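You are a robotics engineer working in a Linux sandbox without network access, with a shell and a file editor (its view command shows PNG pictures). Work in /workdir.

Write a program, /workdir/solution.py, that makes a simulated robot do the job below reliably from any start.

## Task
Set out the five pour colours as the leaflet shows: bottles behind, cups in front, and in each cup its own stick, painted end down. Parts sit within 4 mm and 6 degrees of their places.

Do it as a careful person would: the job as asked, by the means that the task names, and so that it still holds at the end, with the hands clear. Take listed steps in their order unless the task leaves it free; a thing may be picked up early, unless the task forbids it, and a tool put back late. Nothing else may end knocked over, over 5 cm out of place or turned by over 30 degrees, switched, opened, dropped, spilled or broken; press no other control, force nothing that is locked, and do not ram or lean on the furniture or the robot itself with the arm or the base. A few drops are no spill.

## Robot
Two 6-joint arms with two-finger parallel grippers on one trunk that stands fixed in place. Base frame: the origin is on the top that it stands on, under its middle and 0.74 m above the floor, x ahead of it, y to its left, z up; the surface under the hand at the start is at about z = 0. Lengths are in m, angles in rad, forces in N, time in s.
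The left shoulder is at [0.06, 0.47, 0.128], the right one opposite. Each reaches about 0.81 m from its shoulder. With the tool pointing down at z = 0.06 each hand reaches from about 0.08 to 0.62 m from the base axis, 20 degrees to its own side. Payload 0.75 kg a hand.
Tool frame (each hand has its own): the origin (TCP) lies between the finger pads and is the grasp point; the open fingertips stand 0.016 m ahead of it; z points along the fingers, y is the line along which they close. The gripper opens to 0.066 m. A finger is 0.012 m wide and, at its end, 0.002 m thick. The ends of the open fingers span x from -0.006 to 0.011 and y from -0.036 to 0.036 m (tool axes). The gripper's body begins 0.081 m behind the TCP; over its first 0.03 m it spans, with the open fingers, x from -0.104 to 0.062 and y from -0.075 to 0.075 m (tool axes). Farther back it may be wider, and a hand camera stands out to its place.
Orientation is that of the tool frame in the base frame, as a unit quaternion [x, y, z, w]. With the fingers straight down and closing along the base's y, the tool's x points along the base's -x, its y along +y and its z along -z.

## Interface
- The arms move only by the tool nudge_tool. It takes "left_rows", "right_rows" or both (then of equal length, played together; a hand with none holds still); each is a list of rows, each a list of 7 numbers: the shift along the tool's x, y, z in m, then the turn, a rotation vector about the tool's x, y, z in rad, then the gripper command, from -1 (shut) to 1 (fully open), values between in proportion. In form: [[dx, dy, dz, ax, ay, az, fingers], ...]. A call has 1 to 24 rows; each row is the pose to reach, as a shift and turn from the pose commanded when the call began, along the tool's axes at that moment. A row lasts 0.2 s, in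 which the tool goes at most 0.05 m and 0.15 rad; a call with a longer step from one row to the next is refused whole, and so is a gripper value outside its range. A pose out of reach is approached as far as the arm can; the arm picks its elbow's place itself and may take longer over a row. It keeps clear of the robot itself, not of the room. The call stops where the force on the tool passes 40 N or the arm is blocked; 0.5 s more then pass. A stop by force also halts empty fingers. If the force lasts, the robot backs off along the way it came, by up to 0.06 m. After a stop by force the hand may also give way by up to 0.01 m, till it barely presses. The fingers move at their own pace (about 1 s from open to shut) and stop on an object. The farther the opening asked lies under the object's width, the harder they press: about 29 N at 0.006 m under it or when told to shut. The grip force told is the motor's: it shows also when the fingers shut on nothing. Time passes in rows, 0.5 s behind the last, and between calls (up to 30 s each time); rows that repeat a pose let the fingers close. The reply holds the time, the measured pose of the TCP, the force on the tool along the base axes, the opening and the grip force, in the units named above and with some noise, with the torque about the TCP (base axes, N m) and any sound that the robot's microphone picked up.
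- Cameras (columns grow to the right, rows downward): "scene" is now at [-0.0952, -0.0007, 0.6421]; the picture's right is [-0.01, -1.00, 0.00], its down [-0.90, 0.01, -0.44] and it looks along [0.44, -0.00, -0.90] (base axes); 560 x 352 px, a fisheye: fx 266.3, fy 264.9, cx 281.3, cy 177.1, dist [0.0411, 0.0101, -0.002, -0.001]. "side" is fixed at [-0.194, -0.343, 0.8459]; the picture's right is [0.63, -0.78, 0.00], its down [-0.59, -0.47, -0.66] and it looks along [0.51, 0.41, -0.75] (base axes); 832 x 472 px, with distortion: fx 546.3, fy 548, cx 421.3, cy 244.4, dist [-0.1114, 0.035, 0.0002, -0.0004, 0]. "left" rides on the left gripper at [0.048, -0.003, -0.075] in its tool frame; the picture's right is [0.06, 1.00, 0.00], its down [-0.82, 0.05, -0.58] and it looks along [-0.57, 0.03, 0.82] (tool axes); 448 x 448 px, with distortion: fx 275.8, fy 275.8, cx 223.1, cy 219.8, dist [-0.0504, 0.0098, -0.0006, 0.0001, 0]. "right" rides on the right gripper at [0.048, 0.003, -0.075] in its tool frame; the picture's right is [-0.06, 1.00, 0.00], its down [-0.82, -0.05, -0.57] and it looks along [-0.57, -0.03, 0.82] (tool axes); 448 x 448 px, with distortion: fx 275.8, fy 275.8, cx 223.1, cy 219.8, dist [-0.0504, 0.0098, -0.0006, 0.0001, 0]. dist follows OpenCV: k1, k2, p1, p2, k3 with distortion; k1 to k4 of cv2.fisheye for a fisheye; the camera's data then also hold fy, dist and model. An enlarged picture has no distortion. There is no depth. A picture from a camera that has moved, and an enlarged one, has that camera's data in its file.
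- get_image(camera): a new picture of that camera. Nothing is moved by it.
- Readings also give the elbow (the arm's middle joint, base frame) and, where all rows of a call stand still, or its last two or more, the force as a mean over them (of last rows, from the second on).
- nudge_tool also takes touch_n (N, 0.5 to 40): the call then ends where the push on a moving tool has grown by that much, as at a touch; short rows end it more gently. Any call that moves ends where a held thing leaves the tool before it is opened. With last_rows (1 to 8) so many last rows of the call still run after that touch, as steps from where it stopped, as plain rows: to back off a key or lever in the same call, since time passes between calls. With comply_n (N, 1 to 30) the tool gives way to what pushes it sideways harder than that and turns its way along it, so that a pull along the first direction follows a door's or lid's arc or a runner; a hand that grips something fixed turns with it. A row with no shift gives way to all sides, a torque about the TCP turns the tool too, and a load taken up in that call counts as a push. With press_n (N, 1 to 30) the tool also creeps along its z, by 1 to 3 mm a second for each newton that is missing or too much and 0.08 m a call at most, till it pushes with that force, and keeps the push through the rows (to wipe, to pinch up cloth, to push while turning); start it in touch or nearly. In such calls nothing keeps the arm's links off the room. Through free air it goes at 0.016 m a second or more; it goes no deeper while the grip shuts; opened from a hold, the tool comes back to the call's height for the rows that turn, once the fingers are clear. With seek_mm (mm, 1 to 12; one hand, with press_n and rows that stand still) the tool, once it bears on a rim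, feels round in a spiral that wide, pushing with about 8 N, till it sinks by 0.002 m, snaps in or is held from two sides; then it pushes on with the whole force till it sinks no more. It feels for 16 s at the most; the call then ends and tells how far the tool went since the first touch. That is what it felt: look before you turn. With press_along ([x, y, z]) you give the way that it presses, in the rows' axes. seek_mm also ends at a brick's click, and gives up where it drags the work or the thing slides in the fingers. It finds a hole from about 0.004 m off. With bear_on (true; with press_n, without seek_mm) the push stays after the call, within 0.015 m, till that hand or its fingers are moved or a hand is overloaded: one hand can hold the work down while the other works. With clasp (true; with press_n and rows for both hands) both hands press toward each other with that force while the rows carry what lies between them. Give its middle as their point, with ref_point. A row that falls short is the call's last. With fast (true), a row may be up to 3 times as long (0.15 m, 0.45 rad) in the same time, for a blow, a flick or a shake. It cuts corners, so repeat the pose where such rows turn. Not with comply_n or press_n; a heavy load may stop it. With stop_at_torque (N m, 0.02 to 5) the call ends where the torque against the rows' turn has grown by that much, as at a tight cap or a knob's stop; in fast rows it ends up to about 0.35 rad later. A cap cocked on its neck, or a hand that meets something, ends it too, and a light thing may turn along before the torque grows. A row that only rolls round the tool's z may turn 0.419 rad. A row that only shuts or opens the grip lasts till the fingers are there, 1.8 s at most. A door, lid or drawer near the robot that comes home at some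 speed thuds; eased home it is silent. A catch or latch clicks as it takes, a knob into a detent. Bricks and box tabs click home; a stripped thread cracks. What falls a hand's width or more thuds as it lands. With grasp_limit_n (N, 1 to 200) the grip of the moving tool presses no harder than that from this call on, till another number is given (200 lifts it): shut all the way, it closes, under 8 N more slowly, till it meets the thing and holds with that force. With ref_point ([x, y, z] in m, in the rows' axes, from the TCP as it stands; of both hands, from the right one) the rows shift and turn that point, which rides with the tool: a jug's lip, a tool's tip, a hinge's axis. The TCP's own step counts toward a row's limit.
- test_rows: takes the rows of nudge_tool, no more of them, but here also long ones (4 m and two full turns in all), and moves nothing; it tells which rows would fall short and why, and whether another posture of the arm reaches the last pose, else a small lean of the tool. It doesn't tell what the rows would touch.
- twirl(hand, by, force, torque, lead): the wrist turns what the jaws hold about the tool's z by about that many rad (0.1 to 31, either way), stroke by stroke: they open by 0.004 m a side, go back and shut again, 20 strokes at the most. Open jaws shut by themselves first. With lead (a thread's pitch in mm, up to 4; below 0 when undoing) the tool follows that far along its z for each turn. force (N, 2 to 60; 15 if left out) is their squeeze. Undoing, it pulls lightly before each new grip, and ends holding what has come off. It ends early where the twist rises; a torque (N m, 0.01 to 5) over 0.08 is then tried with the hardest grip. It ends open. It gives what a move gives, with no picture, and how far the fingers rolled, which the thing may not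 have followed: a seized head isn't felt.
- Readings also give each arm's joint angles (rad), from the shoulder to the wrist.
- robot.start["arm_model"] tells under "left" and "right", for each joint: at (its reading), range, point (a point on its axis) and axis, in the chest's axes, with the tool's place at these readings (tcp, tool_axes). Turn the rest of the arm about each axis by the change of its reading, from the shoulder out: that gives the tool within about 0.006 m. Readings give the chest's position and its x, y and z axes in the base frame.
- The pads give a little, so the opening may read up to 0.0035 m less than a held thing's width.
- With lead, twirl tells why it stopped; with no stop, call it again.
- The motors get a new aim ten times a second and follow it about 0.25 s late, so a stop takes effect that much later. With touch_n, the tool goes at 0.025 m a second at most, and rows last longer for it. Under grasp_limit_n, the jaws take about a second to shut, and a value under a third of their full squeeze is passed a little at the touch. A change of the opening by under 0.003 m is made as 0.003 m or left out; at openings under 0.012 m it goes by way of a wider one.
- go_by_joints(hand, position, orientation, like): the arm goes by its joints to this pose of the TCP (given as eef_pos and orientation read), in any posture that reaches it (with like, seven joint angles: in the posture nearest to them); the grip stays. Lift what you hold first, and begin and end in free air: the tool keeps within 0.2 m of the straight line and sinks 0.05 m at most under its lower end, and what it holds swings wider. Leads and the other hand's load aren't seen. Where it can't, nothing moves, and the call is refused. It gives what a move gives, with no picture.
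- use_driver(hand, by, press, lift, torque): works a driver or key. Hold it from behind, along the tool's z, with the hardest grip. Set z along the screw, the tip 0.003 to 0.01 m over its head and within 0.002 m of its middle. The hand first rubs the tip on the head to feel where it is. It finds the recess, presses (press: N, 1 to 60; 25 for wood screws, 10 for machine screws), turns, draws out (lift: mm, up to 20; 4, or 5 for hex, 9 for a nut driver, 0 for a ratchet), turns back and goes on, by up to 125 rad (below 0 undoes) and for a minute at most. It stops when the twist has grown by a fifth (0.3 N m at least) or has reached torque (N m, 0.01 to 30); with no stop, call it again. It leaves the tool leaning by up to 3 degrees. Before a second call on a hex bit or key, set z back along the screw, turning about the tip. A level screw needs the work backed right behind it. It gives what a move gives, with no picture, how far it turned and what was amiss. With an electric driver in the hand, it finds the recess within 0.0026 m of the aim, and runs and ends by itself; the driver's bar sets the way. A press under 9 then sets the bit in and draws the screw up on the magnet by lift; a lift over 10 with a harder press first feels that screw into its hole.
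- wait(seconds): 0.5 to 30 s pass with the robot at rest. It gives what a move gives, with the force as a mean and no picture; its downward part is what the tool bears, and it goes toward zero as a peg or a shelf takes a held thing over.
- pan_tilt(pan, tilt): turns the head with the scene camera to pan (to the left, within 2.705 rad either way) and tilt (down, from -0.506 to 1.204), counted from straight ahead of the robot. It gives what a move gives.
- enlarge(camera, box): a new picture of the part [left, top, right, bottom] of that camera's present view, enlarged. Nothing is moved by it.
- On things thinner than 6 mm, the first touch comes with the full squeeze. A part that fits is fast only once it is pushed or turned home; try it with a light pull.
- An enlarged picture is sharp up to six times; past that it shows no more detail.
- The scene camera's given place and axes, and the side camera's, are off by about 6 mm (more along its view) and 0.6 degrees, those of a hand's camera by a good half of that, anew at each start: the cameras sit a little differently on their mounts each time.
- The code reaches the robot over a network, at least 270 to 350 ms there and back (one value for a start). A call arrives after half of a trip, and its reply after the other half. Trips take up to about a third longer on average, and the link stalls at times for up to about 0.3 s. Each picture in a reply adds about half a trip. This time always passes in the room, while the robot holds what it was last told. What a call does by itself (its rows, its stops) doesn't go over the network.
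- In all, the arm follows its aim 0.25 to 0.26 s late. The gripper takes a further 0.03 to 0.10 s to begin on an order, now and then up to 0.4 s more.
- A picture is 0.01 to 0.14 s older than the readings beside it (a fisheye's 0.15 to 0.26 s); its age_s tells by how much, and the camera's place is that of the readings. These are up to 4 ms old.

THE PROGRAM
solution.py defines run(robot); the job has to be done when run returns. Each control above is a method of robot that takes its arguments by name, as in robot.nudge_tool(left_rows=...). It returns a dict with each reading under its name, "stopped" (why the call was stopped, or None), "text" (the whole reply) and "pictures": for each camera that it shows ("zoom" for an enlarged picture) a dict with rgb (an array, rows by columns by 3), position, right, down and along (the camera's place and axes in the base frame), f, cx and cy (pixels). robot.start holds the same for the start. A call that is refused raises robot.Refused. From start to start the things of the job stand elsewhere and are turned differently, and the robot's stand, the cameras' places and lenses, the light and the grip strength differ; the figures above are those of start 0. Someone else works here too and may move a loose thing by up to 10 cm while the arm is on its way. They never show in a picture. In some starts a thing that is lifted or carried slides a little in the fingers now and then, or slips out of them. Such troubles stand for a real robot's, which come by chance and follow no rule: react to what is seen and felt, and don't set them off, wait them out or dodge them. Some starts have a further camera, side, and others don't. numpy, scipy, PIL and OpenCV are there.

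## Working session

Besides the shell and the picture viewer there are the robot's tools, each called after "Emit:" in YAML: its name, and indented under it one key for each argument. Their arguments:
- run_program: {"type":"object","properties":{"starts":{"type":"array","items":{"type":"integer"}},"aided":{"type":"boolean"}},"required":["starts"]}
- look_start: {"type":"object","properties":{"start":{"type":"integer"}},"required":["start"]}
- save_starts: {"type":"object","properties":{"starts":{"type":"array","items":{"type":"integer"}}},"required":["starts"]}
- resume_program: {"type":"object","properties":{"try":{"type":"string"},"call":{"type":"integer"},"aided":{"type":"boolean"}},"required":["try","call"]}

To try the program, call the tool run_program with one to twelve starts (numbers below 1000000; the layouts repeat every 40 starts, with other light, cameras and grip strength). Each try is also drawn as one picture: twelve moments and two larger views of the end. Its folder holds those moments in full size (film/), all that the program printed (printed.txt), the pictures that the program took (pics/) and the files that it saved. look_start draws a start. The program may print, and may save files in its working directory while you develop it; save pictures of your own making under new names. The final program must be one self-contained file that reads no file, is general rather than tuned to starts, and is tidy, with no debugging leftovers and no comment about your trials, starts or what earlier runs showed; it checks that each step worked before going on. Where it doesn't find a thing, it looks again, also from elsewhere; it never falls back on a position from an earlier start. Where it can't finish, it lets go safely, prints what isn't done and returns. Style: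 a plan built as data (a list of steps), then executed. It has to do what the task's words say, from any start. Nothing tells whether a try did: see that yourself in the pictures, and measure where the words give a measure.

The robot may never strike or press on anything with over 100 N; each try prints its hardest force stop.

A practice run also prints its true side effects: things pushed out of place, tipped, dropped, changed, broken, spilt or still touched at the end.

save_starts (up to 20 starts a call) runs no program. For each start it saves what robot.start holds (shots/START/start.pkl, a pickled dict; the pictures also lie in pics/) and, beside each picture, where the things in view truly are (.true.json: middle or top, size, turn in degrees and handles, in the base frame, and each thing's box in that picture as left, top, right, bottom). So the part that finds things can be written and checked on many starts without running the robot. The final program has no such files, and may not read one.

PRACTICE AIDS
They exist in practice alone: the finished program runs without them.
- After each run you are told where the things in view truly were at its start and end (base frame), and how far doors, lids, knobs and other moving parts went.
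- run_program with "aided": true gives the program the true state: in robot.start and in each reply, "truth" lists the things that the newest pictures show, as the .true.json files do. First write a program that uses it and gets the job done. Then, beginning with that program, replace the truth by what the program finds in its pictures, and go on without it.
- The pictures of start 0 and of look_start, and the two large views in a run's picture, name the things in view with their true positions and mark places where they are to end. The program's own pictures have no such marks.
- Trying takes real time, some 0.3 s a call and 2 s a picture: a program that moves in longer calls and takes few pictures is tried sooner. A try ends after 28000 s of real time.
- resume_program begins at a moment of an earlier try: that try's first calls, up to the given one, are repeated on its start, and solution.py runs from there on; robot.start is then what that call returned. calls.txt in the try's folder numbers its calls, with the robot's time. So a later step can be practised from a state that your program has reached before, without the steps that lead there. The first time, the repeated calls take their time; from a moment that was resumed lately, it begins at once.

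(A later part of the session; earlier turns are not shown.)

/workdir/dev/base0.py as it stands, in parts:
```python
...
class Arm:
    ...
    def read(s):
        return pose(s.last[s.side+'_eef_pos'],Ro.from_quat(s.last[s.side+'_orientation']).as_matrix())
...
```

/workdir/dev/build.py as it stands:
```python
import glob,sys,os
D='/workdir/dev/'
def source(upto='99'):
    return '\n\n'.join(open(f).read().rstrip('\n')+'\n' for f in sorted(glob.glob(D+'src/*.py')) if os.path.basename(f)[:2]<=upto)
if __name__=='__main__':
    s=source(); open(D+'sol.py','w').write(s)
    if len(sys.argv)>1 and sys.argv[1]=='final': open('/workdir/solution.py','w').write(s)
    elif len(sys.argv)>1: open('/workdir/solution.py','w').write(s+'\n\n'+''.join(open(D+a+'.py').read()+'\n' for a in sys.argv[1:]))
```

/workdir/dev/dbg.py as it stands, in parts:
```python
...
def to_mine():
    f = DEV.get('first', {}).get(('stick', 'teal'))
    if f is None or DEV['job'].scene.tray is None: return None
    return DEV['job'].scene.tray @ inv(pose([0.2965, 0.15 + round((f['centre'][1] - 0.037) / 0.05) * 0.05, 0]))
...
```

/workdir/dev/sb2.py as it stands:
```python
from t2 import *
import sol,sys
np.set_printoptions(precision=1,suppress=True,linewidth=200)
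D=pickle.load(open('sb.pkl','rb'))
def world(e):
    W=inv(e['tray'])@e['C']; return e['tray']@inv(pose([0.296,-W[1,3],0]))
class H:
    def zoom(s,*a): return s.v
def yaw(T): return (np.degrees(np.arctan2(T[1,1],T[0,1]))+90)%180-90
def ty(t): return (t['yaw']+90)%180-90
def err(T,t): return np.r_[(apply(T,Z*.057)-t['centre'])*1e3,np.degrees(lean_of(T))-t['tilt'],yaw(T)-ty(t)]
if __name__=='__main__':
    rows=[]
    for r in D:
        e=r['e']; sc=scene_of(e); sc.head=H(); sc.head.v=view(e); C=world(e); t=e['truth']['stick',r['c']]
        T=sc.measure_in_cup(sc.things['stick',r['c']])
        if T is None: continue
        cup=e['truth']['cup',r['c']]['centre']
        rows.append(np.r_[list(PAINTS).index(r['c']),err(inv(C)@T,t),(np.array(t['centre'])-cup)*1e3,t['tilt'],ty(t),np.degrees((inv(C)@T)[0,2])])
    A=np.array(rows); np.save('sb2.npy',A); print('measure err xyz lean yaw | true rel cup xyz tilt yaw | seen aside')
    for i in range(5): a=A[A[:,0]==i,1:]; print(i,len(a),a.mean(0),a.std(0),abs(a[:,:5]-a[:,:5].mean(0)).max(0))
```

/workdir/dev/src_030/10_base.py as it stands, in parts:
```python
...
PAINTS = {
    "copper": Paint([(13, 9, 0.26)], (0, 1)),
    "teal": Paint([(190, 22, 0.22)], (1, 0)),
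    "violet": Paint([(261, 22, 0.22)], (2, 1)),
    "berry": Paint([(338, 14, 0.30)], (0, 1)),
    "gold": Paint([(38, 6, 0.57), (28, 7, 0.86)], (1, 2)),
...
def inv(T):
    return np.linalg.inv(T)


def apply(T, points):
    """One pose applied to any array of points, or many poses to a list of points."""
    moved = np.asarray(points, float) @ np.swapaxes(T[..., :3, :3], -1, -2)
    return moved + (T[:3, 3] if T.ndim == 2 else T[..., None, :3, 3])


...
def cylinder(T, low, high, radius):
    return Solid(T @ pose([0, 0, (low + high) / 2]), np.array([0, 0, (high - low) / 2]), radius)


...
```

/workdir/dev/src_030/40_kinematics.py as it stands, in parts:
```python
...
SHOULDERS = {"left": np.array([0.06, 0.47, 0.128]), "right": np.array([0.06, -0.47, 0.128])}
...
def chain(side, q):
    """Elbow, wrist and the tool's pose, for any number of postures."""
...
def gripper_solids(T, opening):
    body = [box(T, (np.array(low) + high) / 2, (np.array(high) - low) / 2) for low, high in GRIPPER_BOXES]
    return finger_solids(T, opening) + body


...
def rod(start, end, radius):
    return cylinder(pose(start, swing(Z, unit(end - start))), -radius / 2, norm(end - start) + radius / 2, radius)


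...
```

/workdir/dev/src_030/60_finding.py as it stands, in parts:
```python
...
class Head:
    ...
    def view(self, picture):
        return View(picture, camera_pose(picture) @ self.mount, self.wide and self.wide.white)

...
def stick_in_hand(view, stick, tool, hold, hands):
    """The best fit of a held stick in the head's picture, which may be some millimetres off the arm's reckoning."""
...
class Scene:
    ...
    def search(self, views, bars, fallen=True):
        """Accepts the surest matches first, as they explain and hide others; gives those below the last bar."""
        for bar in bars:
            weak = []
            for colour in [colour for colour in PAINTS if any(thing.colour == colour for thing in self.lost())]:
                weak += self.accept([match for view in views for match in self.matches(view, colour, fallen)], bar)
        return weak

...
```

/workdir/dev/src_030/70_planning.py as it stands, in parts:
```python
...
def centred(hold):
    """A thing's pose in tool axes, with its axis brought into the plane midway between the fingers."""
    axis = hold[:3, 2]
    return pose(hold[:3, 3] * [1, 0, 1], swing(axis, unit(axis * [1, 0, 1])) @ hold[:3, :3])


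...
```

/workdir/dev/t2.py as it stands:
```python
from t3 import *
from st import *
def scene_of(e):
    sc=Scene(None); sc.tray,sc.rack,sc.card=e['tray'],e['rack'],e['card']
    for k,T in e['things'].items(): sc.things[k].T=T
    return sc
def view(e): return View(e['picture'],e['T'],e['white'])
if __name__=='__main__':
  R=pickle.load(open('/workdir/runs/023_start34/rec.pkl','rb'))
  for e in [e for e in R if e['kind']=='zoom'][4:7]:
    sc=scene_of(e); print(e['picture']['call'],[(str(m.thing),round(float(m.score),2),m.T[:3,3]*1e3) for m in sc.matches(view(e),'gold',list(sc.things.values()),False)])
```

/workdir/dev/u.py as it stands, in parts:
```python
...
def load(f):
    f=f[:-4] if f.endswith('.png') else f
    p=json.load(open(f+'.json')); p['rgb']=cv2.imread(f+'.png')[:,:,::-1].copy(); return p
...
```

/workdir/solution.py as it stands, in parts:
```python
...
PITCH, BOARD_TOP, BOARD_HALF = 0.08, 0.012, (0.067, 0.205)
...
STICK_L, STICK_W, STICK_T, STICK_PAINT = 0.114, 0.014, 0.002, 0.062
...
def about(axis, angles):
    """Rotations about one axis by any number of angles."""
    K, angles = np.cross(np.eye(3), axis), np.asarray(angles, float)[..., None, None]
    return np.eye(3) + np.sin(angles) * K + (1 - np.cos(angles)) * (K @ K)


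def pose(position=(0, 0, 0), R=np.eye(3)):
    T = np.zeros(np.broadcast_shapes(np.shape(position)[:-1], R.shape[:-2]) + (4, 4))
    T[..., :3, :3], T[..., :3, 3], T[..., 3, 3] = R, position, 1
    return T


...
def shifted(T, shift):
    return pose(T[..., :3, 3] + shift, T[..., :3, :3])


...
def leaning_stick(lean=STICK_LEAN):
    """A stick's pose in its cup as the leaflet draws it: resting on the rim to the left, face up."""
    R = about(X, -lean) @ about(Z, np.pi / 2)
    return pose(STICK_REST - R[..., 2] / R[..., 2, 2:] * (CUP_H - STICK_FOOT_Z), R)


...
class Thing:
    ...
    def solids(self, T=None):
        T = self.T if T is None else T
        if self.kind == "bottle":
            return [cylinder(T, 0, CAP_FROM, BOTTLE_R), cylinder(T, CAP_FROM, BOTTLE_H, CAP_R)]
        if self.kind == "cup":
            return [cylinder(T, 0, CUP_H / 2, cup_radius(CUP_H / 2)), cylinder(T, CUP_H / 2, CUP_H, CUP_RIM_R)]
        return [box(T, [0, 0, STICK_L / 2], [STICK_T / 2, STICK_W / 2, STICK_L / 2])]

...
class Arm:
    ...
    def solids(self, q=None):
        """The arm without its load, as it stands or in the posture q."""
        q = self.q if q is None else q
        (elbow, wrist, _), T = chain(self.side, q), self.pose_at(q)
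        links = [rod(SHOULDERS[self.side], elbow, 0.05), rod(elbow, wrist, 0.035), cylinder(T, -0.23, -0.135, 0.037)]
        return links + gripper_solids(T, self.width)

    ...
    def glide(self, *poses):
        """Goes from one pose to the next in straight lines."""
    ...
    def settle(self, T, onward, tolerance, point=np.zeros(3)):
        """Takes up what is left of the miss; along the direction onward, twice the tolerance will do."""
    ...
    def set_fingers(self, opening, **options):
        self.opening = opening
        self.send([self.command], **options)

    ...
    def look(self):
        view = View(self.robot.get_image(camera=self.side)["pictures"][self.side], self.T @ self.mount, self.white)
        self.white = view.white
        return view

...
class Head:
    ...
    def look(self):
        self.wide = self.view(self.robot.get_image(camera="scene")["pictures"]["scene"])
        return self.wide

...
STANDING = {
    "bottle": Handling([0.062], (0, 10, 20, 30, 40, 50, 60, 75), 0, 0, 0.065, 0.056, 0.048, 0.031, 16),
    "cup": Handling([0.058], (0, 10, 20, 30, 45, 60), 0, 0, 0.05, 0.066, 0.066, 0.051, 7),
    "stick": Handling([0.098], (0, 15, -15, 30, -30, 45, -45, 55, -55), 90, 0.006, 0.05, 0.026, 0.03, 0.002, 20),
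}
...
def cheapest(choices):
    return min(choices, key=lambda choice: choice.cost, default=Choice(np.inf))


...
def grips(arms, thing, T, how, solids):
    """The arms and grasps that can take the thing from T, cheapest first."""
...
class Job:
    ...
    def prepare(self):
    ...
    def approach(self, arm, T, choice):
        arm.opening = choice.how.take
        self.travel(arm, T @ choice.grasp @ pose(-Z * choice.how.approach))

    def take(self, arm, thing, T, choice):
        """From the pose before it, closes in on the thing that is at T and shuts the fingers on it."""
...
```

```bash
cd /workdir/dev; cat > sb4.py <<'E'
from sb2 import *
from collections import Counter
rows=[]
for r in D:
    h=r['held']
    if h is None or r['d'][:3] in('028','029'): continue
    e=h['e']; C=world(e); t=e['truth']['stick',r['c']]; a=r['e']['truth']['stick',r['c']]; cup=r['e']['truth']['cup',r['c']]['centre']
    sc=scene_of(e); v=view(e); hands=[]
    for side,x in zip(('left','right'),e['arms']):
        (elbow, wrist, _), T = chain(side, x['q']), x['T']
        hands+=[rod(SHOULDERS[side], elbow, 0.05), rod(elbow, wrist, 0.035), cylinder(T, -0.23, -0.135, 0.037)]+gripper_solids(T,x['width'])
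    x=h['arm']; f=stick_in_hand(v,sc.things['stick',r['c']],x['T'],centred(x['hold']),hands)
    T0=inv(C)@x['T']@x['hold']; T1=inv(C)@f.T; Tc=inv(C)@x['T']@centred(inv(x['T'])@f.T)
    rows.append(np.r_[list(PAINTS).index(r['c']),h['side']=='left',err(T1,t),err(Tc,t),t['tilt'],ty(t),(np.array(a['centre'])-cup)*1e3,a['tilt'],ty(a),f.share,np.degrees((inv(C)@x['T'])[0,2])])
A=np.array(rows); np.save('sb4.npy',A)
print('fit err(5) | centred err(5) | held tilt yaw | final rel cup(3) tilt yaw | share toolx')
for i in range(5): a=A[A[:,0]==i,1:]; print(i,len(a),a.mean(0)); print('    ',a.std(0))
for i in range(5): a=A[A[:,0]==i]; print(i,sorted(Counter(a[:,17].astype(int).tolist()).items()))
print(A[A[:,17]>=30])
E
time python3 sb4.py
```

```text
fit err(5) | centred err(5) | held tilt yaw | final rel cup(3) tilt yaw | share toolx
0 25 [ 1.  -0.7 -0.5  1.1  0.4 -0.7 -0.7  0.2  0.8  0.3 -0.7 25.5  0.6 -0.6 15.2 20.6 26.4  1.2  1.   7. ]
     [ 0.   0.6  0.4  1.1  0.6  0.4  0.7  0.5  0.9  0.5  0.4  0.6  0.6  0.7  0.6  0.6  1.1  1.8  0.  29.6]
1 26 [ 0.9 -0.1 -0.1 -0.1  0.4 -0.5 -0.1 -0.  -0.2  0.2 -0.5 25.9  0.3 -0.9 14.7 20.1 27.2  2.5  1.  21.1]
     [ 0.3  0.6  0.4  1.1  0.5  0.5  0.6  0.4  1.   0.5  0.5  0.7  0.5  0.9  1.   0.9  1.6  2.   0.  20.4]
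2 26 [ 0.9 -0.3 -0.2  0.4  0.2 -1.1 -0.2 -0.1  0.4  0.1 -1.1 25.9  0.9 -0.6 14.6 20.2 27.3  2.4  1.  -2. ]
     [ 0.3  0.7  0.4  1.4  0.5  0.4  0.7  0.5  1.3  0.4  0.4  0.3  0.3  0.8  1.   0.9  1.6  1.5  0.  26.3]
3 28 [ 0.9 -0.3  0.2  1.4  0.8 -1.8 -0.3  0.4  1.3  0.3 -1.8 25.5  1.  -0.8 14.8 20.3 26.9  2.8  0.9 12.8]
     [ 0.3  0.6  0.6  1.3  0.6  0.7  0.7  0.6  1.3  0.5  0.7  0.5  0.7  1.   0.8  0.7  1.3  2.5  0.  22.8]
4 28 [ 0.4 -0.8  0.   0.3  1.6 -2.4 -0.8  0.3  0.2  1.5 -2.4 25.9  0.6 -0.6 14.3 19.9 27.9  2.7  0.8 22.6]
     [ 0.5  6.   3.5  5.1  6.   5.4  6.   3.1  5.3  6.   5.4  0.6  1.   1.6  1.1  1.   1.9  3.6  0.2 13.4]
0 [(25, 1), (26, 16), (27, 7), (31, 1)]
1 [(25, 1), (26, 9), (27, 12), (30, 1), (31, 3)]
2 [(26, 10), (27, 10), (28, 2), (30, 1), (31, 3)]
3 [(25, 1), (26, 11), (27, 13), (29, 1), (31, 2)]
4 [(25, 1), (26, 6), (27, 9), (28, 4), (29, 1), (30, 1), (31, 6)]
[[  2.    1.   -0.9  -0.7   0.7   0.2  -0.6  -0.9  -0.2   0.5   0.1  -0.6  26.    0.    0.   13.   18.   31.    1.    1.  -28.2]
 [  0.    1.    1.1   0.2  -1.3  -0.   -0.8   1.1  -1.1  -0.6   0.2  -0.8  26.    1.   -2.   13.   19.   31.    2.    1.  -39.8]
 [  3.    1.   -1.5   1.2   4.3   1.9  -2.7  -1.5   1.1   4.4   1.2  -2.8  25.    2.    0.   13.   19.   31.    2.    1.   29.4]
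 [  4.    0.   -3.5  -5.5  -4.2   1.7   0.2  -3.4  -2.6  -5.7   1.1   0.2  25.    0.    1.   13.   19.   31.    0.    0.5  28.4]
 [  4.    0.    0.5  -0.4   0.1   0.2  -1.    0.3  -0.4   0.1   0.2  -1.1  26.    1.    1.   13.   18.   31.    0.    0.9  -1. ]
 [  1.    1.    1.    0.2  -3.1  -0.2   0.6   0.4   0.2  -3.1  -0.2   0.8  27.   -1.   -2.   12.   19.   30.    1.    0.8   0.6]
 [  2.    0.   -0.3  -0.1  -1.2   0.3  -1.4  -0.3  -0.1  -1.2   0.3  -1.3  26.    1.   -1.   13.   19.   31.    1.    0.9  -0.9]
 [  4.    0.   -1.1  -0.1   1.3   0.2  -0.7   0.1  -0.    1.3   0.2  -0.5  26.    1.    3.   13.   19.   30.   -4.    1.   -0.8]
 [  4.    0.   -3.8  -5.   -6.7   0.6   1.6  -3.8  -3.8  -7.3  -0.    1.6  26.   -1.    2.   13.   19.   31.   -1.    0.5  29.1]
 [  2.    0.   -0.    0.   -1.    0.3  -1.3  -0.3  -0.   -0.9   0.3  -1.4  26.    1.   -2.   13.   19.   30.    3.    1.   -1.8]
 [  3.    0.   -0.5  -0.3   0.5   0.2  -2.4  -0.6  -0.3   0.5   0.2  -2.4  26.    2.   -1.   12.   18.   31.    1.    0.9  -1.2]
 [  1.    1.   -0.8  -0.6   0.8  -0.4  -0.8  -0.8  -0.4   0.7  -0.4  -0.8  27.    0.   -1.   13.   18.   31.    2.    1.   41.6]
 [  2.    0.   -0.4  -0.7  -1.    0.2  -0.6   0.2  -0.6  -1.    0.2  -0.4  26.    0.   -1.   12.   18.   31.    2.    1.   -0.1]
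 [  4.    0.    0.5   0.3  -3.5   0.7   0.7   0.5  -0.4  -3.1  -0.5   0.7  26.   -1.    1.   13.   18.   31.   -1.    0.5  28.3]
 [  1.    0.    0.7  -0.6  -1.8   0.3  -0.3   1.1  -0.6  -1.8   0.3  -0.4  26.    0.    0.   13.   18.   31.   -1.    0.9   0.3]
 [  4.    0.    0.5  -1.1  -1.4   0.2  -0.7   0.8  -1.1  -1.4   0.2  -0.7  26.    1.   -1.   12.   18.   31.    4.    0.9  -1.6]
 [  4.    0.    1.5  -1.5  -1.6  -1.    0.5   1.5  -0.5  -2.   -0.5   0.5  26.   -1.    1.   13.   18.   31.   -1.    0.5  28.4]
 [  1.    0.   -0.   -0.1  -0.5  -0.2  -1.3  -0.7  -0.1  -0.5  -0.2  -1.4  26.    1.    0.   12.   18.   31.   -2.    0.9  -1. ]]
real	0m54.052s
user	0m52.373s
sys	0m3.101s
```

```bash
cd /workdir/dev; for v in 022 023 024 025 026 027; do grep -h "leaning_stick()" src_$v/80_job.py; grep -h "^STICK_FOOT_Z" src_$v/10_base.py; done; grep -n "PLACE.*stick" -A32 ../runs/029_start104/log.txt | tail -75 | cut -c1-190
```

```text
        return Goal(tray @ pose(socket + [0, -0.002, 0.0015]) @ leaning_stick(), tray[:3, :3] @ [0, 0.012, 0.075])
STICK_FOOT_Z, STICK_REST, STICK_LEAN = 0.0044, np.array([0, 0.0222, CUP_H]), np.radians(26)
        return Goal(tray @ pose(socket + [0, -0.002, 0.0015]) @ leaning_stick(), tray[:3, :3] @ [0, 0.012, 0.075])
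STICK_FOOT_Z, STICK_REST, STICK_LEAN = 0.0044, np.array([0, 0.0222, CUP_H]), np.radians(26)
        return Goal(tray @ pose(socket + [0, -0.002, 0.0015]) @ leaning_stick(), tray[:3, :3] @ [0, 0.012, 0.075])
STICK_FOOT_Z, STICK_REST, STICK_LEAN = 0.0044, np.array([0, 0.0222, CUP_H]), np.radians(26)
        return Goal(tray @ pose(socket + [0, -0.002, 0.0015]) @ leaning_stick(), tray[:3, :3] @ [0, 0.012, 0.075])
STICK_FOOT_Z, STICK_REST, STICK_LEAN = 0.0044, np.array([0, 0.0222, CUP_H]), np.radians(26)
        return Goal(tray @ pose(socket + [0, -0.002, 0.0015]) @ leaning_stick(), tray[:3, :3] @ [0, 0.012, 0.075])
STICK_FOOT_Z, STICK_REST, STICK_LEAN = 0.0044, np.array([0, 0.0222, CUP_H]), np.radians(26)
        return Goal(tray @ pose(socket + [0, -0.002, 0.0015]) @ leaning_stick(), tray[:3, :3] @ [0, 0.012, 0.075])
STICK_FOOT_Z, STICK_REST, STICK_LEAN = 0.0044, np.array([0, 0.0222, CUP_H]), np.radians(26)
717-423/973s    fit cup_copper 76 0.75 moved [ 0.7 -0.9  0.1 -0.2  0.2  0. ] err [-0.2  0.1  1. ] tilt 0.6/0
718-423/973s    fit stick_copper 45 0.90 moved [ 0.1 -0.3  0.  -1.2 16.4 35.3] err [-0.5 -0.8  0.4] tilt 26.8/26
719-423/973s    INCUP the copper stick None [  3.  -11.7   4.6] err [-1.1  0.1  0.4] tilt 26.8/26 177.0
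720-423/973s  STRAIGHTEN the copper stick seen -5.1 true 177.0
721-425/980s    travel left [260.4 255.4 156.7] miss [-0.2 -1.  -0.4 -6.4  0.3 -0.2]
722-426/982s       glide l [-0.8 -1.9 -2.6  0.7 -1.6  2.7] F [0.7 0.  4.6] w 25.9
723-426/982s       settle l [-0.8 -1.9 -2.6  0.7 -1.6  2.7] F [0.7 0.  4.6] w 25.9
--
746:442/1014s  PLACE right the gold stick [ 256.3 -133.6   17.9]
747-444/1024s    travel right [256.8 -70.1 200.7] miss [ 1.8 -3.5 -3.2 -8.7  1.3 -3.8]
748-445/1024s    fit stick_gold 42 0.86 moved [ -1.   -0.    1.    1.9 -20.2 -53.1] err [ 0.8 -0.1 -0.5] tilt 25.2/25
749-445/1024s    fit stick_gold 42 0.89 moved [ -0.6  -0.4   0.8  -5.2 -27.1 -46.5] err [-0.7  1.   3.2] tilt 25.5/25
750-445/1024s    fit stick_gold 45 0.92 moved [ -0.9   0.1   1.    4.5 -18.1 -52.4] err [-0.7  0.3  1.7] tilt 25.1/25
751-445/1024s    hold True [-0.2  1.8 -4.7  6.9  0.  55.2]
752-447/1024s    fit stick_gold 45 0.92 moved [ -0.7   0.3   0.5   0.7   6.4 -10.9] err [-0.8  0.5  2. ] tilt 25.3/25
753-447/1024s    fit stick_gold 44 0.90 moved [ -0.6   0.1   0.6   1.1   5.  -10.5] err [ 0.9 -0.2 -0.7] tilt 25.3/25
754-447/1024s    fit stick_gold 45 0.92 moved [ 0.5  0.5  0.6 -0.4 -3.3 -6. ] err [0.2 0.2 0.5] tilt 25.3/25
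755-447/1024s    hold True [ 0.5 -0.1 -0.5  5.1 10.5  6. ]
756-447/1024s    fit tray_outline 100 0.83 moved [ 0.9  0.   0.8  0.6 -8.1  4.5] 
757-447/1024s    learn right True [-0.1  0.4 -0.3  1.7 -1.3 -1.6] [14, -15, -1, 2, -3, -5, -9, 2, -3, 59, 67, -11, 1, 1, -2, 1, 3, 0]
758-449/1030s       glide r [ 0.7 -1.8 -1.  -1.   1.5 -3.3] F [ 2.9 12.3  1.6] w 0.8
759-451/1030s    fit stick_gold 41 0.87 moved [ -1.3  -0.2   0.7  -5.5  17.2 -11.8] err [-0.3  0.5  2.7] tilt 26.3/26
760-451/1030s    fit stick_gold 43 0.90 moved [ -1.7  -0.3   0.7  -6.1  16.8 -16. ] err [ 2.2 -0.3 -1.3] tilt 26.3/26
761-451/1030s    fit stick_gold 45 0.94 moved [ -2.7  -0.2   0.5  -4.3  22.6 -21.2] err [ 3.  -0.9 -3.1] tilt 26.2/26
762-451/1030s    hold True [-1.3  0.2  6.1  6.  15.7  7.8]
763-451/1030s    fit tray_outline 97 0.82 moved [  1.5  -0.3  -1.4 -10.6 -15.3   1.1] 
764-451/1030s    learn right True [-0.  -0.4  0.2 -0.4  2.2  0.5] [13, -15, -1, 0, -1, -6, -9, 1, -3, 59, 67, -13, 1, 0, -1, 1, 3, 0]
765-452/1033s       glide r [-0.2 -0.7  0.3  1.1 -0.1  2.3] F [ 3.2 11.7  0.7] w 0.8
766-454/1033s    fit stick_gold 44 0.94 moved [-1.3 -0.3  0.6 -9.3 15.1 -8.9] err [ 3.6  0.2 -1.9] tilt 26.4/26
767-454/1033s    fit stick_gold 45 0.98 moved [ -0.1  -0.1   0.6 -13.6   6.1  -1.5] err [2.5 1.2 1.1] tilt 26.8/26
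768-454/1033s    fit stick_gold 43 0.91 moved [-1.7 -0.3  0.6 -4.1 23.1 -9.7] err [ 1.8  0.3 -0.2] tilt 26.1/26
769-454/1033s    hold True [-0.2  0.4 -1.8  5.5 17.8 -0. ]
770-454/1033s    fit tray_outline 88 0.83 moved [  0.6  -0.3  -0.8  -5.  -30.7  11.3] 
771-454/1033s    learn right True [ 0.3  0.2 -0.1  1.2 -1.   1.2] [14, -16, 0, 0, -1, -5, -8, 0, -1, 59, 65, -12, 0, 1, -1, 1, 3, 0]
772-455/1036s       settle r [ 0.8  0.5 -0.  -4.1  1.2 -5.2] F [ 3.6 14.   1.9] w 0.8
773-456/1039s       glide r [ 0.8 -1.3  0.1 -1.8 -2.2 -3.3] F [ 1.7 12.6  1.3] w 0.8
774-457/1042s       glide r [ 1.8 -0.3 -0.2 -4.1 -3.  -0.5] F [0.  1.1 2.4] w 0.8
775-458/1043s       settle r [ 0.7  0.1 -0.5 -2.1 -5.6 -1.8] F [-1.7 -8.2 -1.4] w 0.8
776-459/1045s    fingers right 29.7 0.0 [-2.3 -6.7  0.8]
777-460/1048s       glide r [-0.1  0.3 -0.  -1.8 -1.7 -5.9] F [ -1.7 -10.3  -2.5] w 29.7
778-463/1058s    travel right [ 250.2 -516.9  281.3] miss [-0.2 -0.1 -1.3  1.7  0.1  0.2]
--
808:489/1114s  PLACE left the berry stick [260.3 -53.4  17.9]
809-492/1129s    travel left [256.6   3.3 205.8] miss [ 1.6  1.3 -1.1  8.9 -2.4  0.5]
810-493/1129s    fit stick_berry 28 1.00 moved [ -0.5  -0.2   0.4   9.2  -8.2 -17.3] err [ 1.1 -0.5 -1.9] tilt 26.1/26
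811-493/1129s    fit stick_berry 26 0.96 moved [ -1.1  -0.4   0.6   9.1  -0.3 -20.9] err [-1.9  0.1  3.7] tilt 26.1/26
812-493/1129s    fit stick_berry 0 0.00 moved [ 0.  0.  0. -0.  0.  0.] err [26.4  0.5  3.2] tilt 37.6/26
813-493/1129s    hold None [ 0.  0.  0. -0.  0.  0.]
814-494/1134s    travel left [309.4  85.9 273.3] miss [ 0.6  0.2  0.5 -2.  -1.9 -1.5]
815-495/1134s    fit stick_berry 49 1.00 moved [ -1.8  -0.4   0.7  -1.6   6.5 -19.3] err [ 1.9  0.4 -0.8] tilt 29.8/29
816-495/1134s    fit stick_berry 48 0.94 moved [ -0.1  -0.8   0.4 -13.8  -7.4  -4.9] err [-0.2  0.4  1.9] tilt 29.9/29
817-495/1134s    fit stick_berry 49 0.96 moved [ -1.2   0.1   0.4  -2.2  10.8 -13.4] err [-0.1  0.3  1.6] tilt 29.8/29
818-495/1134s    hold True [-1.6 -2.2 -2.9 16.1 13.2  2.4]
819-496/1139s    travel left [256.1   4.4 205.6] miss [ 0.5 -1.1  0.2 -0.3 -5.4 -3.3]
820-498/1139s    fit stick_berry 26 0.93 moved [ -0.4   0.2   0.5   5.3  -9.4 -16.8] err [0.9 0.4 0.1] tilt 26.3/26
821-498/1139s    fit stick_berry 26 0.93 moved [ -0.5  -0.2   0.4   4.6  -8.9 -15.4] err [0.3 0.6 1.1] tilt 26.3/26
822-498/1139s    fit stick_berry 0 0.00 moved [ 0.  0.  0. -0. -0. -0.] err [21.5  6.1 11.7] tilt 36.9/26
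823-498/1139s    hold None [ 0.  0.  0. -0. -0. -0.]
824-498/1139s    fit tray_outline 24 0.75 moved [  4.   -2.4  -1.3 -72.4  15.7  12.1] 
825-498/1139s    learn left False [ 0.  0.  0. -0. -0. -0.] [-4, -13, -2, 4, -5, -1, -2, 7, -3, 27, 16, 25, 1, 0, -1, -2, 3, 0]
826-499/1143s       glide l [ 1.2 -0.3  1.   2.5 -6.3 -1.6] F [0.2 1.9 0.7] w 0.8
827-501/1143s    fit stick_berry 24 1.00 moved [ -0.2   0.4   1.3  -3.8   7.4 -21.7] err [0.4 0.5 0.6] tilt 25.9/25
828-501/1143s    fit stick_berry 23 1.00 moved [ -1.7  -0.2   1.2  -8.7  18.  -23.1] err [-1.3  1.   4.2] tilt 26.2/25
829-501/1143s    fit stick_berry 0 0.00 moved [ 0.  0.  0.  0. -0. -0.] err [27.9 -0.9 -0.5] tilt 36.6/25
830-501/1143s    hold None [ 0.  0.  0. -0. -0. -0.]
831-501/1143s    fit tray_outline 28 0.70 moved [ 1.   0.1 -0.2 18.2  5.8 15.5] 
832-501/1143s    learn left False [ 0.  0.  0. -0. -0. -0.] [-4, -13, -2, 4, -5, -1, -2, 7, -3, 27, 16, 25, 1, 0, -1, -2, 3, 0]
833-501/1143s       settle l [ 1.2 -0.3  1.   2.5 -6.3 -1.6] F [0 0 0] w 0.8
834-502/1147s       glide l [ 0.1  0.2  0.2  2.7 -3.7 -2.1] F [ 0.  -1.9  3.1] w 0.8
835-503/1149s       glide l [ 0.8 -0.1 -0.3 10.2 -9.5 -2. ] F [ 0.  -0.8  3.2] w 0.8
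836-504/1151s       settle l [ 0.6 -0.6  0.7 -2.6 -1.7 -0.5] F [-1.1  6.6 -0.2] w 0.8
837-505/1152s    fingers left 29.7 0.1 [0.  7.4 0.9]
838-506/1155s       glide l [ 0.6 -0.8 -0.5  7.3 -7.3 -1.6] F [-0.2 -8.2 -1.9] w 29.7
839-509/1167s    travel left [251.2 516.3 279.6] miss [-1.2  0.7  0.4 -1.5  2.1 -3. ]
840-510/1167s    fit cup_berry 78 0.76 moved [-0.4 -0.2  0.8  0.   0.1  0. ] err [-0.7  0.4  1.9] tilt 0.7/0
```

```bash
cd /workdir/dev; cat > sb5.py <<'E'
from sb2 import *
rows=[]
for r in D:
    h=r['held']
    if h is None: continue
    e=h['e']; C=world(e); t=e['truth']['stick',r['c']]; a=r['e']['truth']['stick',r['c']]; cup=np.array(r['e']['truth']['cup',r['c']]['centre'])
    hold=r['e']['arms'][h['side']=='right']['hold']; T=inv(C)@h['arm']['T']@hold; er=err(T,t)
    L=[l for l in open(f"/workdir/runs/{r['d']}/log.txt") if l[0].isdigit() and e['picture']['call']<=int(l.split('/')[0])<=r['e']['picture']['call']]
    if any('STRAIGHTEN' in l or 'TROUBLE' in l for l in L[:-2]): continue
    k=[i for i,l in enumerate(L) if ' fingers ' in l]
    if len(k)!=1 or 'settle' not in L[k[0]-1]: continue
    m=np.array(re.search(r'\[(.*?)\]',L[k[0]-1]).group(1).split(),float)
    foot=m[:3]+np.cross(m[3:]*1e-3,(h['arm']['T'][:3,:3]@hold[:3,3])*1e3)
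    cupe=(apply(inv(C),r['e']['things']['cup',r['c']][:3,3])-cup)*1e3
    rows.append(np.r_[int(r['d'][:3]),list(PAINTS).index(r['c']),h['side']=='left',1.5-er[2]-foot[2],-er[1]-foot[1]+cupe[1],t['tilt'],a['tilt'],(np.array(a['centre'])-cup)*1e3,np.degrees((inv(C)@h['arm']['T'])[0,2])])
A=np.array(rows); np.save('sb5.npy',A); print(len(A))
for side in (1,0):
  a=A[A[:,2]==side]; print('left' if side else 'right', len(a), 'height',a[:,3].mean(),a[:,3].std(),'y',a[:,4].mean(),a[:,4].std())
  for lo,hi in ((-9,-1),(-1,0),(0,1),(1,2),(2,3),(3,4),(4,19)):
    b=a[(a[:,3]>=lo)&(a[:,3]<hi)]; print('  h',lo,hi,len(b),sorted(b[:,6].astype(int).tolist()))
  for lo,hi in ((-9,-1),(-1,0),(0,1),(1,2),(2,19)):
    b=a[(a[:,4]>=lo)&(a[:,4]<hi)]; print('  y',lo,hi,len(b),sorted(b[:,6].astype(int).tolist()))
E
time python3 sb5.py
```

```text
193
left 158 height 1.2490644993243065 1.2729311798661076 y 0.7205315923219435 1.0073372875724869
  h -9 -1 1 [27]
  h -1 0 20 [26, 26, 26, 26, 26, 26, 26, 27, 27, 27, 27, 27, 27, 27, 27, 27, 27, 28, 28, 29]
  h 0 1 50 [25, 26, 26, 26, 26, 26, 26, 26, 26, 26, 26, 26, 26, 26, 26, 26, 26, 26, 26, 26, 26, 26, 27, 27, 27, 27, 27, 27, 27, 27, 27, 27, 27, 27, 27, 27, 27, 27, 27, 27, 27, 27, 27, 27, 27, 28, 28, 30, 31, 31]
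  h 1 2 52 [26, 26, 26, 26, 26, 26, 26, 26, 26, 26, 26, 26, 26, 26, 26, 26, 26, 26, 26, 26, 26, 26, 26, 26, 26, 26, 27, 27, 27, 27, 27, 27, 27, 27, 27, 27, 27, 27, 27, 27, 27, 27, 27, 27, 27, 27, 27, 27, 27, 27, 31, 31]
  h 2 3 22 [25, 25, 26, 26, 26, 26, 26, 26, 26, 26, 26, 26, 26, 27, 27, 27, 27, 27, 27, 27, 27, 31]
  h 3 4 8 [26, 26, 26, 26, 27, 27, 30, 31]
  h 4 19 5 [27, 27, 27, 28, 29]
  y -9 -1 6 [27, 28, 28, 29, 29, 31]
  y -1 0 27 [26, 27, 27, 27, 27, 27, 27, 27, 27, 27, 27, 27, 27, 27, 27, 27, 27, 27, 27, 27, 27, 27, 27, 28, 28, 30, 30]
  y 0 1 61 [26, 26, 26, 26, 26, 26, 26, 26, 26, 26, 26, 26, 26, 26, 26, 26, 26, 26, 26, 26, 26, 26, 26, 26, 26, 27, 27, 27, 27, 27, 27, 27, 27, 27, 27, 27, 27, 27, 27, 27, 27, 27, 27, 27, 27, 27, 27, 27, 27, 27, 27, 27, 27, 27, 27, 27, 27, 27, 27, 28, 31]
  y 1 2 50 [25, 26, 26, 26, 26, 26, 26, 26, 26, 26, 26, 26, 26, 26, 26, 26, 26, 26, 26, 26, 26, 26, 26, 26, 26, 26, 26, 26, 26, 26, 26, 26, 26, 26, 26, 27, 27, 27, 27, 27, 27, 27, 27, 27, 27, 27, 27, 27, 27, 31]
  y 2 19 14 [25, 25, 26, 26, 26, 26, 26, 26, 26, 26, 26, 31, 31, 31]
right 35 height 1.8768630808319544 1.4098026239178094 y 1.5967982861661385 2.192996682583228
  h -9 -1 0 []
  h -1 0 3 [26, 28, 30]
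  h 0 1 11 [26, 26, 26, 26, 26, 27, 27, 27, 31, 31, 31]
  h 1 2 7 [26, 26, 26, 27, 28, 31, 31]
  h 2 3 4 [25, 26, 31, 31]
  h 3 4 8 [27, 31, 31, 31, 31, 31, 31, 31]
  h 4 19 2 [26, 30]
  y -9 -1 1 [27]
  y -1 0 9 [26, 26, 27, 27, 27, 28, 28, 30, 31]
  y 0 1 8 [26, 26, 27, 31, 31, 31, 31, 31]
  y 1 2 7 [26, 26, 26, 26, 30, 31, 31]
  y 2 19 10 [25, 26, 26, 26, 31, 31, 31, 31, 31, 31]
real	0m1.409s
user	0m1.029s
sys	0m0.351s
```

```bash
cd /workdir/dev; python3 - <<'E'
import numpy as np
np.set_printoptions(precision=1,suppress=True,linewidth=200)
A=np.load('sb5.npy')
for run in sorted(set(A[:,0])):
    for side in (1,0):
        a=A[(A[:,0]==run)&(A[:,2]==side)]; print(int(run),'LR'[1-side],len(a),int((a[:,6]>=30).sum()), [(int(x[1]),int(x[6]),int(x[10])) for x in a] if not side else '')
E
sed -n '/def deliver/,/def is_placed/p' src/80_job.py; grep -n "def hand_over" -A32 src/80_job.py | cut -d- -f2-;  grep -n "def fetch" -A32 src/80_job.py | cut -d- -f2-
```

```text
22 L 34 2 
22 R 6 0 [(4, 27, 15), (4, 28, 14), (4, 25, 28), (4, 26, 14), (4, 26, 14), (4, 26, 16)]
23 L 27 1 
23 R 5 2 [(4, 27, 14), (4, 31, 28), (4, 26, 15), (3, 26, 0), (4, 31, -1)]
24 L 26 1 
24 R 3 2 [(2, 31, 0), (4, 26, 28), (4, 30, 0)]
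25 L 18 1 
25 R 9 7 [(4, 31, 29), (2, 30, -1), (4, 28, 16), (3, 31, -1), (2, 31, 0), (4, 27, 15), (4, 31, 28), (1, 31, 0), (4, 31, -1)]
26 L 3 0 
26 R 2 2 [(4, 31, 28), (1, 31, 0)]
28 L 25 2 
28 R 5 2 [(4, 31, 28), (4, 27, 15), (4, 31, 28), (4, 26, 16), (4, 26, 13)]
29 L 25 1 
29 R 5 1 [(4, 31, 16), (4, 27, 15), (4, 26, 16), (4, 26, 14), (4, 26, 17)]
    def deliver(self, arm, goal):
        """Sets the load down at the goal or, where that is too hard, passes it on."""
        self.park(self.other(arm))
        thing, choice, solids = arm.load, self.leaving(arm, goal), self.scene.solids()
        if thing.kind == "stick" and choice.cost > FAIR_COST["stick"]:
            taking, place = meeting(arm, arm.hold, self.other(arm), goal, solids)
            if taking.cost < choice.cost:
                return self.hand_over(arm, place, taking)
        if choice.cost > FAIR_COST[thing.kind]:
            aside, spot = relay(self.arms, thing, goal, solids, lambda spot: self.leaving(arm, spot))
            if aside.cost < choice.cost:
                choice, goal = aside, spot
        if choice.cost < np.inf:
            self.place(arm, goal, choice.grasp)
        else:
            self.put_aside(arm)

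    def is_placed(self, step):
298:    def hand_over(self, giver, place, choice):
        taker, stick = choice.arm, giver.load
        self.travel(giver, place @ inv(giver.hold))
        self.check_hold(giver)
        T = giver.T @ giver.hold
        self.approach(taker, T, choice)
        self.take(taker, stick, T, choice)
        self.release(giver)
        self.park(giver)
        self.check_hold(taker)

    # ---- deciding

    def fetch(self, thing, goal):
        if thing.kind == "stick":
            self.park(*self.arms)
        self.review()
        if thing.kind == "stick" and not self.scene.in_cup(thing):
            T = self.scene.measure(self.head.zoom(apply(thing.T, Z * 0.05), 0.12), thing, thing.T, 0.005)
            thing.T = thing.T if T is None else T
        solids, how = self.scene.solids(thing), handling(thing, thing.T)
        choices = grips(self.arms, thing, thing.T, how, solids)
        choice = transfer(choices, thing, goal, solids)
        if choice.cost > FAIR_COST[thing.kind]:
            if how is STANDING["stick"]:
                giving = cheapest(grips(self.arms[1:], thing, thing.T, GIVING, solids))
                other = giving._replace(cost=giving.cost + 0.8)
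            else:
                other, _ = relay(self.arms, thing, goal, solids, lambda spot: transfer(choices, thing, spot, solids))
            choice = cheapest([choice, other])
        choice = choice if choice.cost < np.inf else cheapest(choices)
        cramped = choice.cost == np.inf or lean_of(thing.T) > 0.8 and choices[0].cost > CRAMPED_COST
        if cramped and (self.drag(thing) or self.make_room(thing)):
311:    def fetch(self, thing, goal):
        if thing.kind == "stick":
            self.park(*self.arms)
        self.review()
        if thing.kind == "stick" and not self.scene.in_cup(thing):
            T = self.scene.measure(self.head.zoom(apply(thing.T, Z * 0.05), 0.12), thing, thing.T, 0.005)
            thing.T = thing.T if T is None else T
        solids, how = self.scene.solids(thing), handling(thing, thing.T)
        choices = grips(self.arms, thing, thing.T, how, solids)
        choice = transfer(choices, thing, goal, solids)
        if choice.cost > FAIR_COST[thing.kind]:
            if how is STANDING["stick"]:
                giving = cheapest(grips(self.arms[1:], thing, thing.T, GIVING, solids))
                other = giving._replace(cost=giving.cost + 0.8)
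            else:
                other, _ = relay(self.arms, thing, goal, solids, lambda spot: transfer(choices, thing, spot, solids))
            choice = cheapest([choice, other])
        choice = choice if choice.cost < np.inf else cheapest(choices)
        cramped = choice.cost == np.inf or lean_of(thing.T) > 0.8 and choices[0].cost > CRAMPED_COST
        if cramped and (self.drag(thing) or self.make_room(thing)):
            return
        if choice.cost == np.inf:
            thing.T = None
            raise Trouble(f"no hand can get at {thing}")
        self.pick(thing, choice)

    def make_room(self, thing):
        """Sets aside a bottle or empty cup that keeps the hands from the thing; tells whether it has done so."""
        scene, middle = self.scene, apply(thing.T, 0.05 * Z)
        filled = [stick.colour for stick in scene.things.values() if stick.T is not None and scene.in_cup(stick)]
        others = [other for other in scene.things.values() if other is not thing and other.T is not None
                  and (other.kind == "bottle" or other.kind == "cup" and other.colour not in filled)]
        others.sort(key=lambda other: norm(other.T[:3, 3] - middle))
```

```bash
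cd /workdir/dev; sed -n 56,150p src/70_planning.py
```

```text
    return pose(R=about(Z, np.arange(count) * 2 * np.pi / count))


def lift_of(thing, T):
    """The shift that takes a thing clear of what it stands in."""
    on_tray = T[2, 3] > BOARD_TOP - 0.003
    if thing.kind == "stick":
        return Z * (0.08 if on_tray else 0.045)
    return Z * (0.045 if on_tray or lean_of(T) > 0.8 else 0.025)


def station_costs(arm, tools, approach, way_in, opening, solids):
    """What it costs to have the hand at each of these poses, coming along its axis and leaving by way_in."""
    way = [tools @ pose(-Z * approach * share) for share in (0, 0.5, 1)] + [shifted(tools, way_in)]
    q = arm.joints_for(np.stack(way, 1))
    room, costs = leeway(q).min(1), np.full(len(tools), np.inf)
    near = room > -0.06
    if near.any():
        gap = arm.clearance(q[near], hand_spheres(opening), solids).min(1)
        strain = np.interp(room[near], [-0.06, 0.03, 0.3], [4, 0.27, 0]) + abs(q[near, 0]) @ [0, 0, 0, 0.08, 0, 0.1]
        failures = sum(np.exp(-(norm((q[near] - mishap) * JOINT_LEVERS).min(1) / 0.06) ** 2) for mishap in arm.mishaps)
        strain += failures / 2 + failures ** 3 / 4
        costs[near] = np.where(gap > 0, strain + 0.02 / np.clip(gap, 1e-3, 0.025) - 0.8, np.inf)
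    return costs


def station(arm, kind, goal, grasp, opening, solids):
    """The best way round the thing's axis for this grasp at that goal."""
    grasps = spins(kind) @ grasp
    costs = station_costs(arm, goal.T @ grasps, STANDING[kind].approach, goal.way_in, opening, solids)
    return Choice(costs.min(), arm, grasps[costs.argmin()])


def beside(T, solids):
    """The solids that rise above a thing lying at T."""
    return [solid for solid in solids if solid.T[2, 3] + solid.half[2] > T[2, 3] + 0.004]


def for_sinking(T, how, solids):
    """Where the hand is to sink from its hover, what stands beside the thing counts as that much higher."""
    return solids + [solid._replace(T=shifted(solid.T, Z * how.hover)) for solid in beside(T, solids) if how.hover]


def grips(arms, thing, T, how, solids):
    """The arms and grasps that can take the thing from T, cheapest first."""
    choices, solids = [], for_sinking(T, how, solids)
    for arm, (grasp, cost) in itertools.product(arms, grasps_of(how)):
        choice = station(arm, thing.kind, Goal(T, lift_of(thing, T)), grasp, how.take, solids)
        if choice.cost < np.inf:
            choices.append(choice._replace(cost=choice.cost + cost, how=how))
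    return sorted(choices, key=lambda choice: choice.cost)


def transfer(choices, thing, goal, solids):
    """The best of these grips with which to leave the thing at the goal."""
    best = Choice(np.inf)
    for choice in choices:
        if choice.cost < best.cost:
            cost = choice.cost + station(choice.arm, thing.kind, goal, choice.grasp, choice.how.leave, solids).cost
            best = cheapest([best, choice._replace(cost=cost)])
    return best


def dragging(arms, stick, solids):
    """How shut fingertips on a lying stick's middle can slide it into the open: their choice and the shift."""
    how, shifts = DRAGGING, np.concatenate([circle(0, reach, 16) for reach in (0.015, 0.03, 0.06)])
    room = gaps(stick, shifted(stick.T, np.linspace(0 * shifts, shifts, 7)), beside(stick.T, solids)).min(-1)
    gains = (np.minimum(room[-1], 0.035) - room[0] - 0.05 * norm(shifts)) * (room.min(0) > room[0] - 0.002)
    heading, tilt, roll = grid(np.arange(12) * np.pi / 6, [0, 0.35, 0.6], np.arange(8) * np.pi / 4).T
    middle = apply(stick.T, Z * STICK_L / 2) + Z * (how.hover + abs(stick.T[2, 1]) * STICK_W / 2)
    tips = pose(middle, about(Z, heading) @ about(Y, tilt) @ DOWN @ about(Z, roll))
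    tools, solids = tips @ pose([-PAD_X, 0, -FINGER_SLICES[0]]), for_sinking(stick.T, how, solids)
    for i in [i for i in np.argsort(-gains)[:6] if gains[i] > 0.005]:
        choice = Choice(np.inf)
        for arm in arms:
            costs = station_costs(arm, tools, how.approach, shifts[i], how.take, solids) + tilt
            choice = cheapest([choice, Choice(costs.min(), arm, inv(stick.T) @ tools[costs.argmin()], how)])
        if choice.cost < np.inf:
            return choice, shifts[i]
    return Choice(np.inf), None


def free_spots(thing, near, solids, lying, slope=0):
    """Open places on the table between the arms, easiest first; a thing that is to lie points its top at a shoulder."""
    spots = grid(np.arange(0.11, 0.5, 0.02), np.arange(-0.24, 0.42, 0.02), [0.0])
    gap = distance(spots + 0.011 * Z, [solid for solid in solids if solid.half[2] < 0.4 or solid.radius])
    reach = cdist(spots, np.array(list(SHOULDERS.values())) * [1, 1, 0]).max(1)
    costs = reach + 2 * np.maximum(0.075 - gap, 0) + 0.1 * norm(spots - near)
    room, chosen = 0.068 if lying else STANDING[thing.kind].width / 2 + 0.02, []
    for i in np.argsort(costs):
        if gap[i] > room and all(norm(spots[i] - spot) > 0.035 for spot in chosen):
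            chosen.append(spots[i])
    if not lying:
        return [Goal(pose(spot), 0.02 * Z) for spot in chosen[:8]]
    level = shifted(thing.lying()[0], Z * LYING[thing.kind].hover / 2 - X * 0.05)
```

```bash
cd /workdir/dev; ls ../runs/029_start10*/states | grep stick | head -40; tail -3 ../runs/029_start104/calls.txt; for s in ../runs/029_*; do echo $s $(grep -m1 "'copper'" $s/log.txt); done; ls resume.txt 2>/dev/null; cd ../runs; for s in $(seq 112 123); do echo -n "$s: "; ls 030_start$s/pics | grep png | sort -n | awk -F'[_.]' '$1>330 && ($2=="left"||$2=="right"){printf "%s%s ",$1,substr($2,1,1)}'; echo; done
```

```text
303_stick_teal.pkl
343_stick_violet.pkl
396_stick_copper.pkl
446_stick_gold.pkl
486_stick_berry.pkl
288_stick_teal.pkl
329_stick_violet.pkl
382_stick_copper.pkl
433_stick_gold.pkl
477_stick_berry.pkl
330_stick_teal.pkl
361_stick_violet.pkl
411_stick_copper.pkl
458_stick_gold.pkl
498_stick_berry.pkl
311_stick_teal.pkl
356_stick_violet.pkl
409_stick_copper.pkl
462_stick_gold.pkl
506_stick_berry.pkl
304_stick_teal.pkl
345_stick_violet.pkl
413_stick_copper.pkl
463_stick_gold.pkl
489_stick_berry.pkl
324_stick_teal.pkl
366_stick_violet.pkl
417_stick_copper.pkl
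470_stick_gold.pkl
509_stick_berry.pkl
548 1260.8 s enlarge
549 1261.5 s enlarge
550 1262.1 s enlarge
../runs/029_start103 14/11s ['copper', 'teal', 'violet', 'berry', 'gold'] [298.2 55.3 0. ]
../runs/029_start104 14/11s ['copper', 'teal', 'violet', 'berry', 'gold'] [292.3 38.4 0. ]
../runs/029_start105 15/13s ['copper', 'teal', 'violet', 'berry', 'gold'] [284.7 152.8 -0. ]
../runs/029_start107 15/12s ['copper', 'teal', 'violet', 'berry', 'gold'] [293.3 50.7 -0. ]
../runs/029_start108 14/11s ['copper', 'teal', 'violet', 'berry', 'gold'] [290.5 36.5 0. ]
../runs/029_start109 14/11s ['copper', 'teal', 'violet', 'berry', 'gold'] [299.8 57.5 0. ]
112: 335l 339l 342l 344l 349l 367l 370l 408l 411l 436l 439l 466l 469l 504l 507l 
113: 334l 338l 340l 346l 351l 355l 358l 360l 365l 382l 385l 424l 427l 468l 471l 495r 498r 525l 528l 
114: 332l 334l 339l 359l 362l 415l 418l 459l 462l 485r 488r 536l 539l 
115: 334l 339l 343l 346l 348l 353l 370l 373l 424l 427l 477l 480l 509l 512l 542l 545l 
116: 331l 336l 340l 343l 345l 350l 370l 373l 421l 424l 487l 490l 516l 519l 547l 550l 
117: 349l 352l 400l 403l 445l 448l 485l 488l 513l 516l 
118: 333l 337l 340l 342l 347l 366l 369l 405l 408l 444l 447l 473l 476l 504l 507l 
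119: 332l 337l 342l 347l 351l 353l 359l 364l 368l 371l 373l 378l 395l 398l 435l 438l 475l 479l 507l 510l 547l 550l 
120: 333l 336l 338l 343l 362l 365l 402l 405l 430l 433l 461l 464l 489l 492l 
121: 334l 338l 341l 343l 348l 367l 370l 418l 421l 458l 461l 489l 492l 519l 522l 
122: 331l 336l 355l 358l 399l 402l 440l 443l 466r 469r 498l 501l 
123: 333l 338l 342l 345l 347l 352l 370l 373l 412l 415l 453l 456l 493l 496l 522l 525l 
```

```bash
cd /workdir/dev; tail -1 ../runs/029_start105/calls.txt; grep -c . ../runs/029_start105/log.txt; cat > exp5.py <<'E'
# release experiment: re-grip sticks in their cups and let them go at varied offsets
def run(robot):
    robot = Spy(robot); job = Job(robot); job.prepare(); sc = job.scene; rng = np.random.default_rng(int(os.environ.get('SEED', 1))); out = []
    C = to_mine() @ pose([0.0005, 0, 0]); arm = job.arms[0]
    def tr(k): return dict(DEV['truth'][k])
    def shot():
        robot.get_image(camera='scene')
    def true_T(c):
        t = tr(('stick', c)); yaw = np.radians((t['yaw'] + 90) % 180 - 90)
        R = about(Z, yaw) @ leaning_stick(np.radians(t['tilt']))[:3, :3]
        return C @ pose(t['centre'], R) @ pose(-Z * STICK_L / 2)
    shot()
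    for c in PAINTS: sc.things['stick', c].T = true_T(c)
    try:
      for n in range(N_TRIALS):
        c = list(PAINTS)[(n // 6) % 5]; stick = sc.things['stick', c]; T = stick.T = true_T(c)
        cup = C @ pose(np.array(tr(('cup', c))['centre']) * [1, 1, 0] + Z * BOARD_TOP)
        dy, dz, lean = PICK(rng)
        goal = cup @ pose([0, dy, dz]) @ leaning_stick(np.radians(lean))
        ch = cheapest(grips([arm], stick, T, STANDING['stick'], sc.solids(stick)))
        if n % 6 == 0: job.approach(arm, T, ch)
        else: arm.opening = ch.how.take; arm.glide(T @ ch.grasp @ pose(-Z * 0.05))
        job.take(arm, stick, T, ch)
        arm.glide(shifted(arm.T, [0, -0.001, 0.008])); shot(); t0 = tr(('stick', c))
        # true hold from the lifted stick: shift along the stick only
        mid = apply(C, t0['centre']); est = arm.T @ arm.hold; e0 = mid - apply(est, Z * STICK_L / 2)
        arm.hold = inv(arm.T) @ shifted(est, e0)
        tool = goal @ inv(arm.hold)
        arm.glide(shifted(tool, [0, 0.0012, 0.008]), tool); arm.settle(tool, Z, 0.0013, arm.hold[:3, 3])
        miss = arm.miss(tool, arm.hold[:3, 3]); shot(); t1 = tr(('stick', c)); c1 = tr(('cup', c))
        arm.load = None; arm.set_fingers(0.03); shot(); t2 = tr(('stick', c))
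        arm.glide(arm.T @ pose(-Z * 0.05))
        if n % 3 == 0: arm.look()
        shot(); t3 = tr(('stick', c)); c3 = tr(('cup', c)); stick.T = true_T(c)
        out.append(dict(c=c, dy=dy, dz=dz, lean=lean, miss=miss, e0=e0, t1=t1, t2=t2, t3=t3, c1=c1, c3=c3, tool=tool))
        say('TRIAL', n, c, '%.1f %.1f %.0f' % (dy * 1e3, dz * 1e3, lean), miss * 1e3, t1['tilt'], t2['tilt'], t3['tilt'])
        pickle.dump(out, open('exp5.pkl', 'wb'))
    except Exception:
        say(traceback.format_exc()); print(traceback.format_exc()[-600:])
    pickle.dump(REC, open('rec.pkl', 'wb'))
N_TRIALS = 180
def PICK(rng): return rng.uniform(-0.004, 0.002), rng.uniform(-0.003, 0.005), rng.choice([23, 26])
E
echo /workdir/runs/029_start105/states/498_stick_berry.pkl > resume.txt; python3 build.py dbg exp5; python3 -c "import ast;ast.parse(open('../solution.py').read())"
```

```text
543 1182.3 s enlarge
917
```

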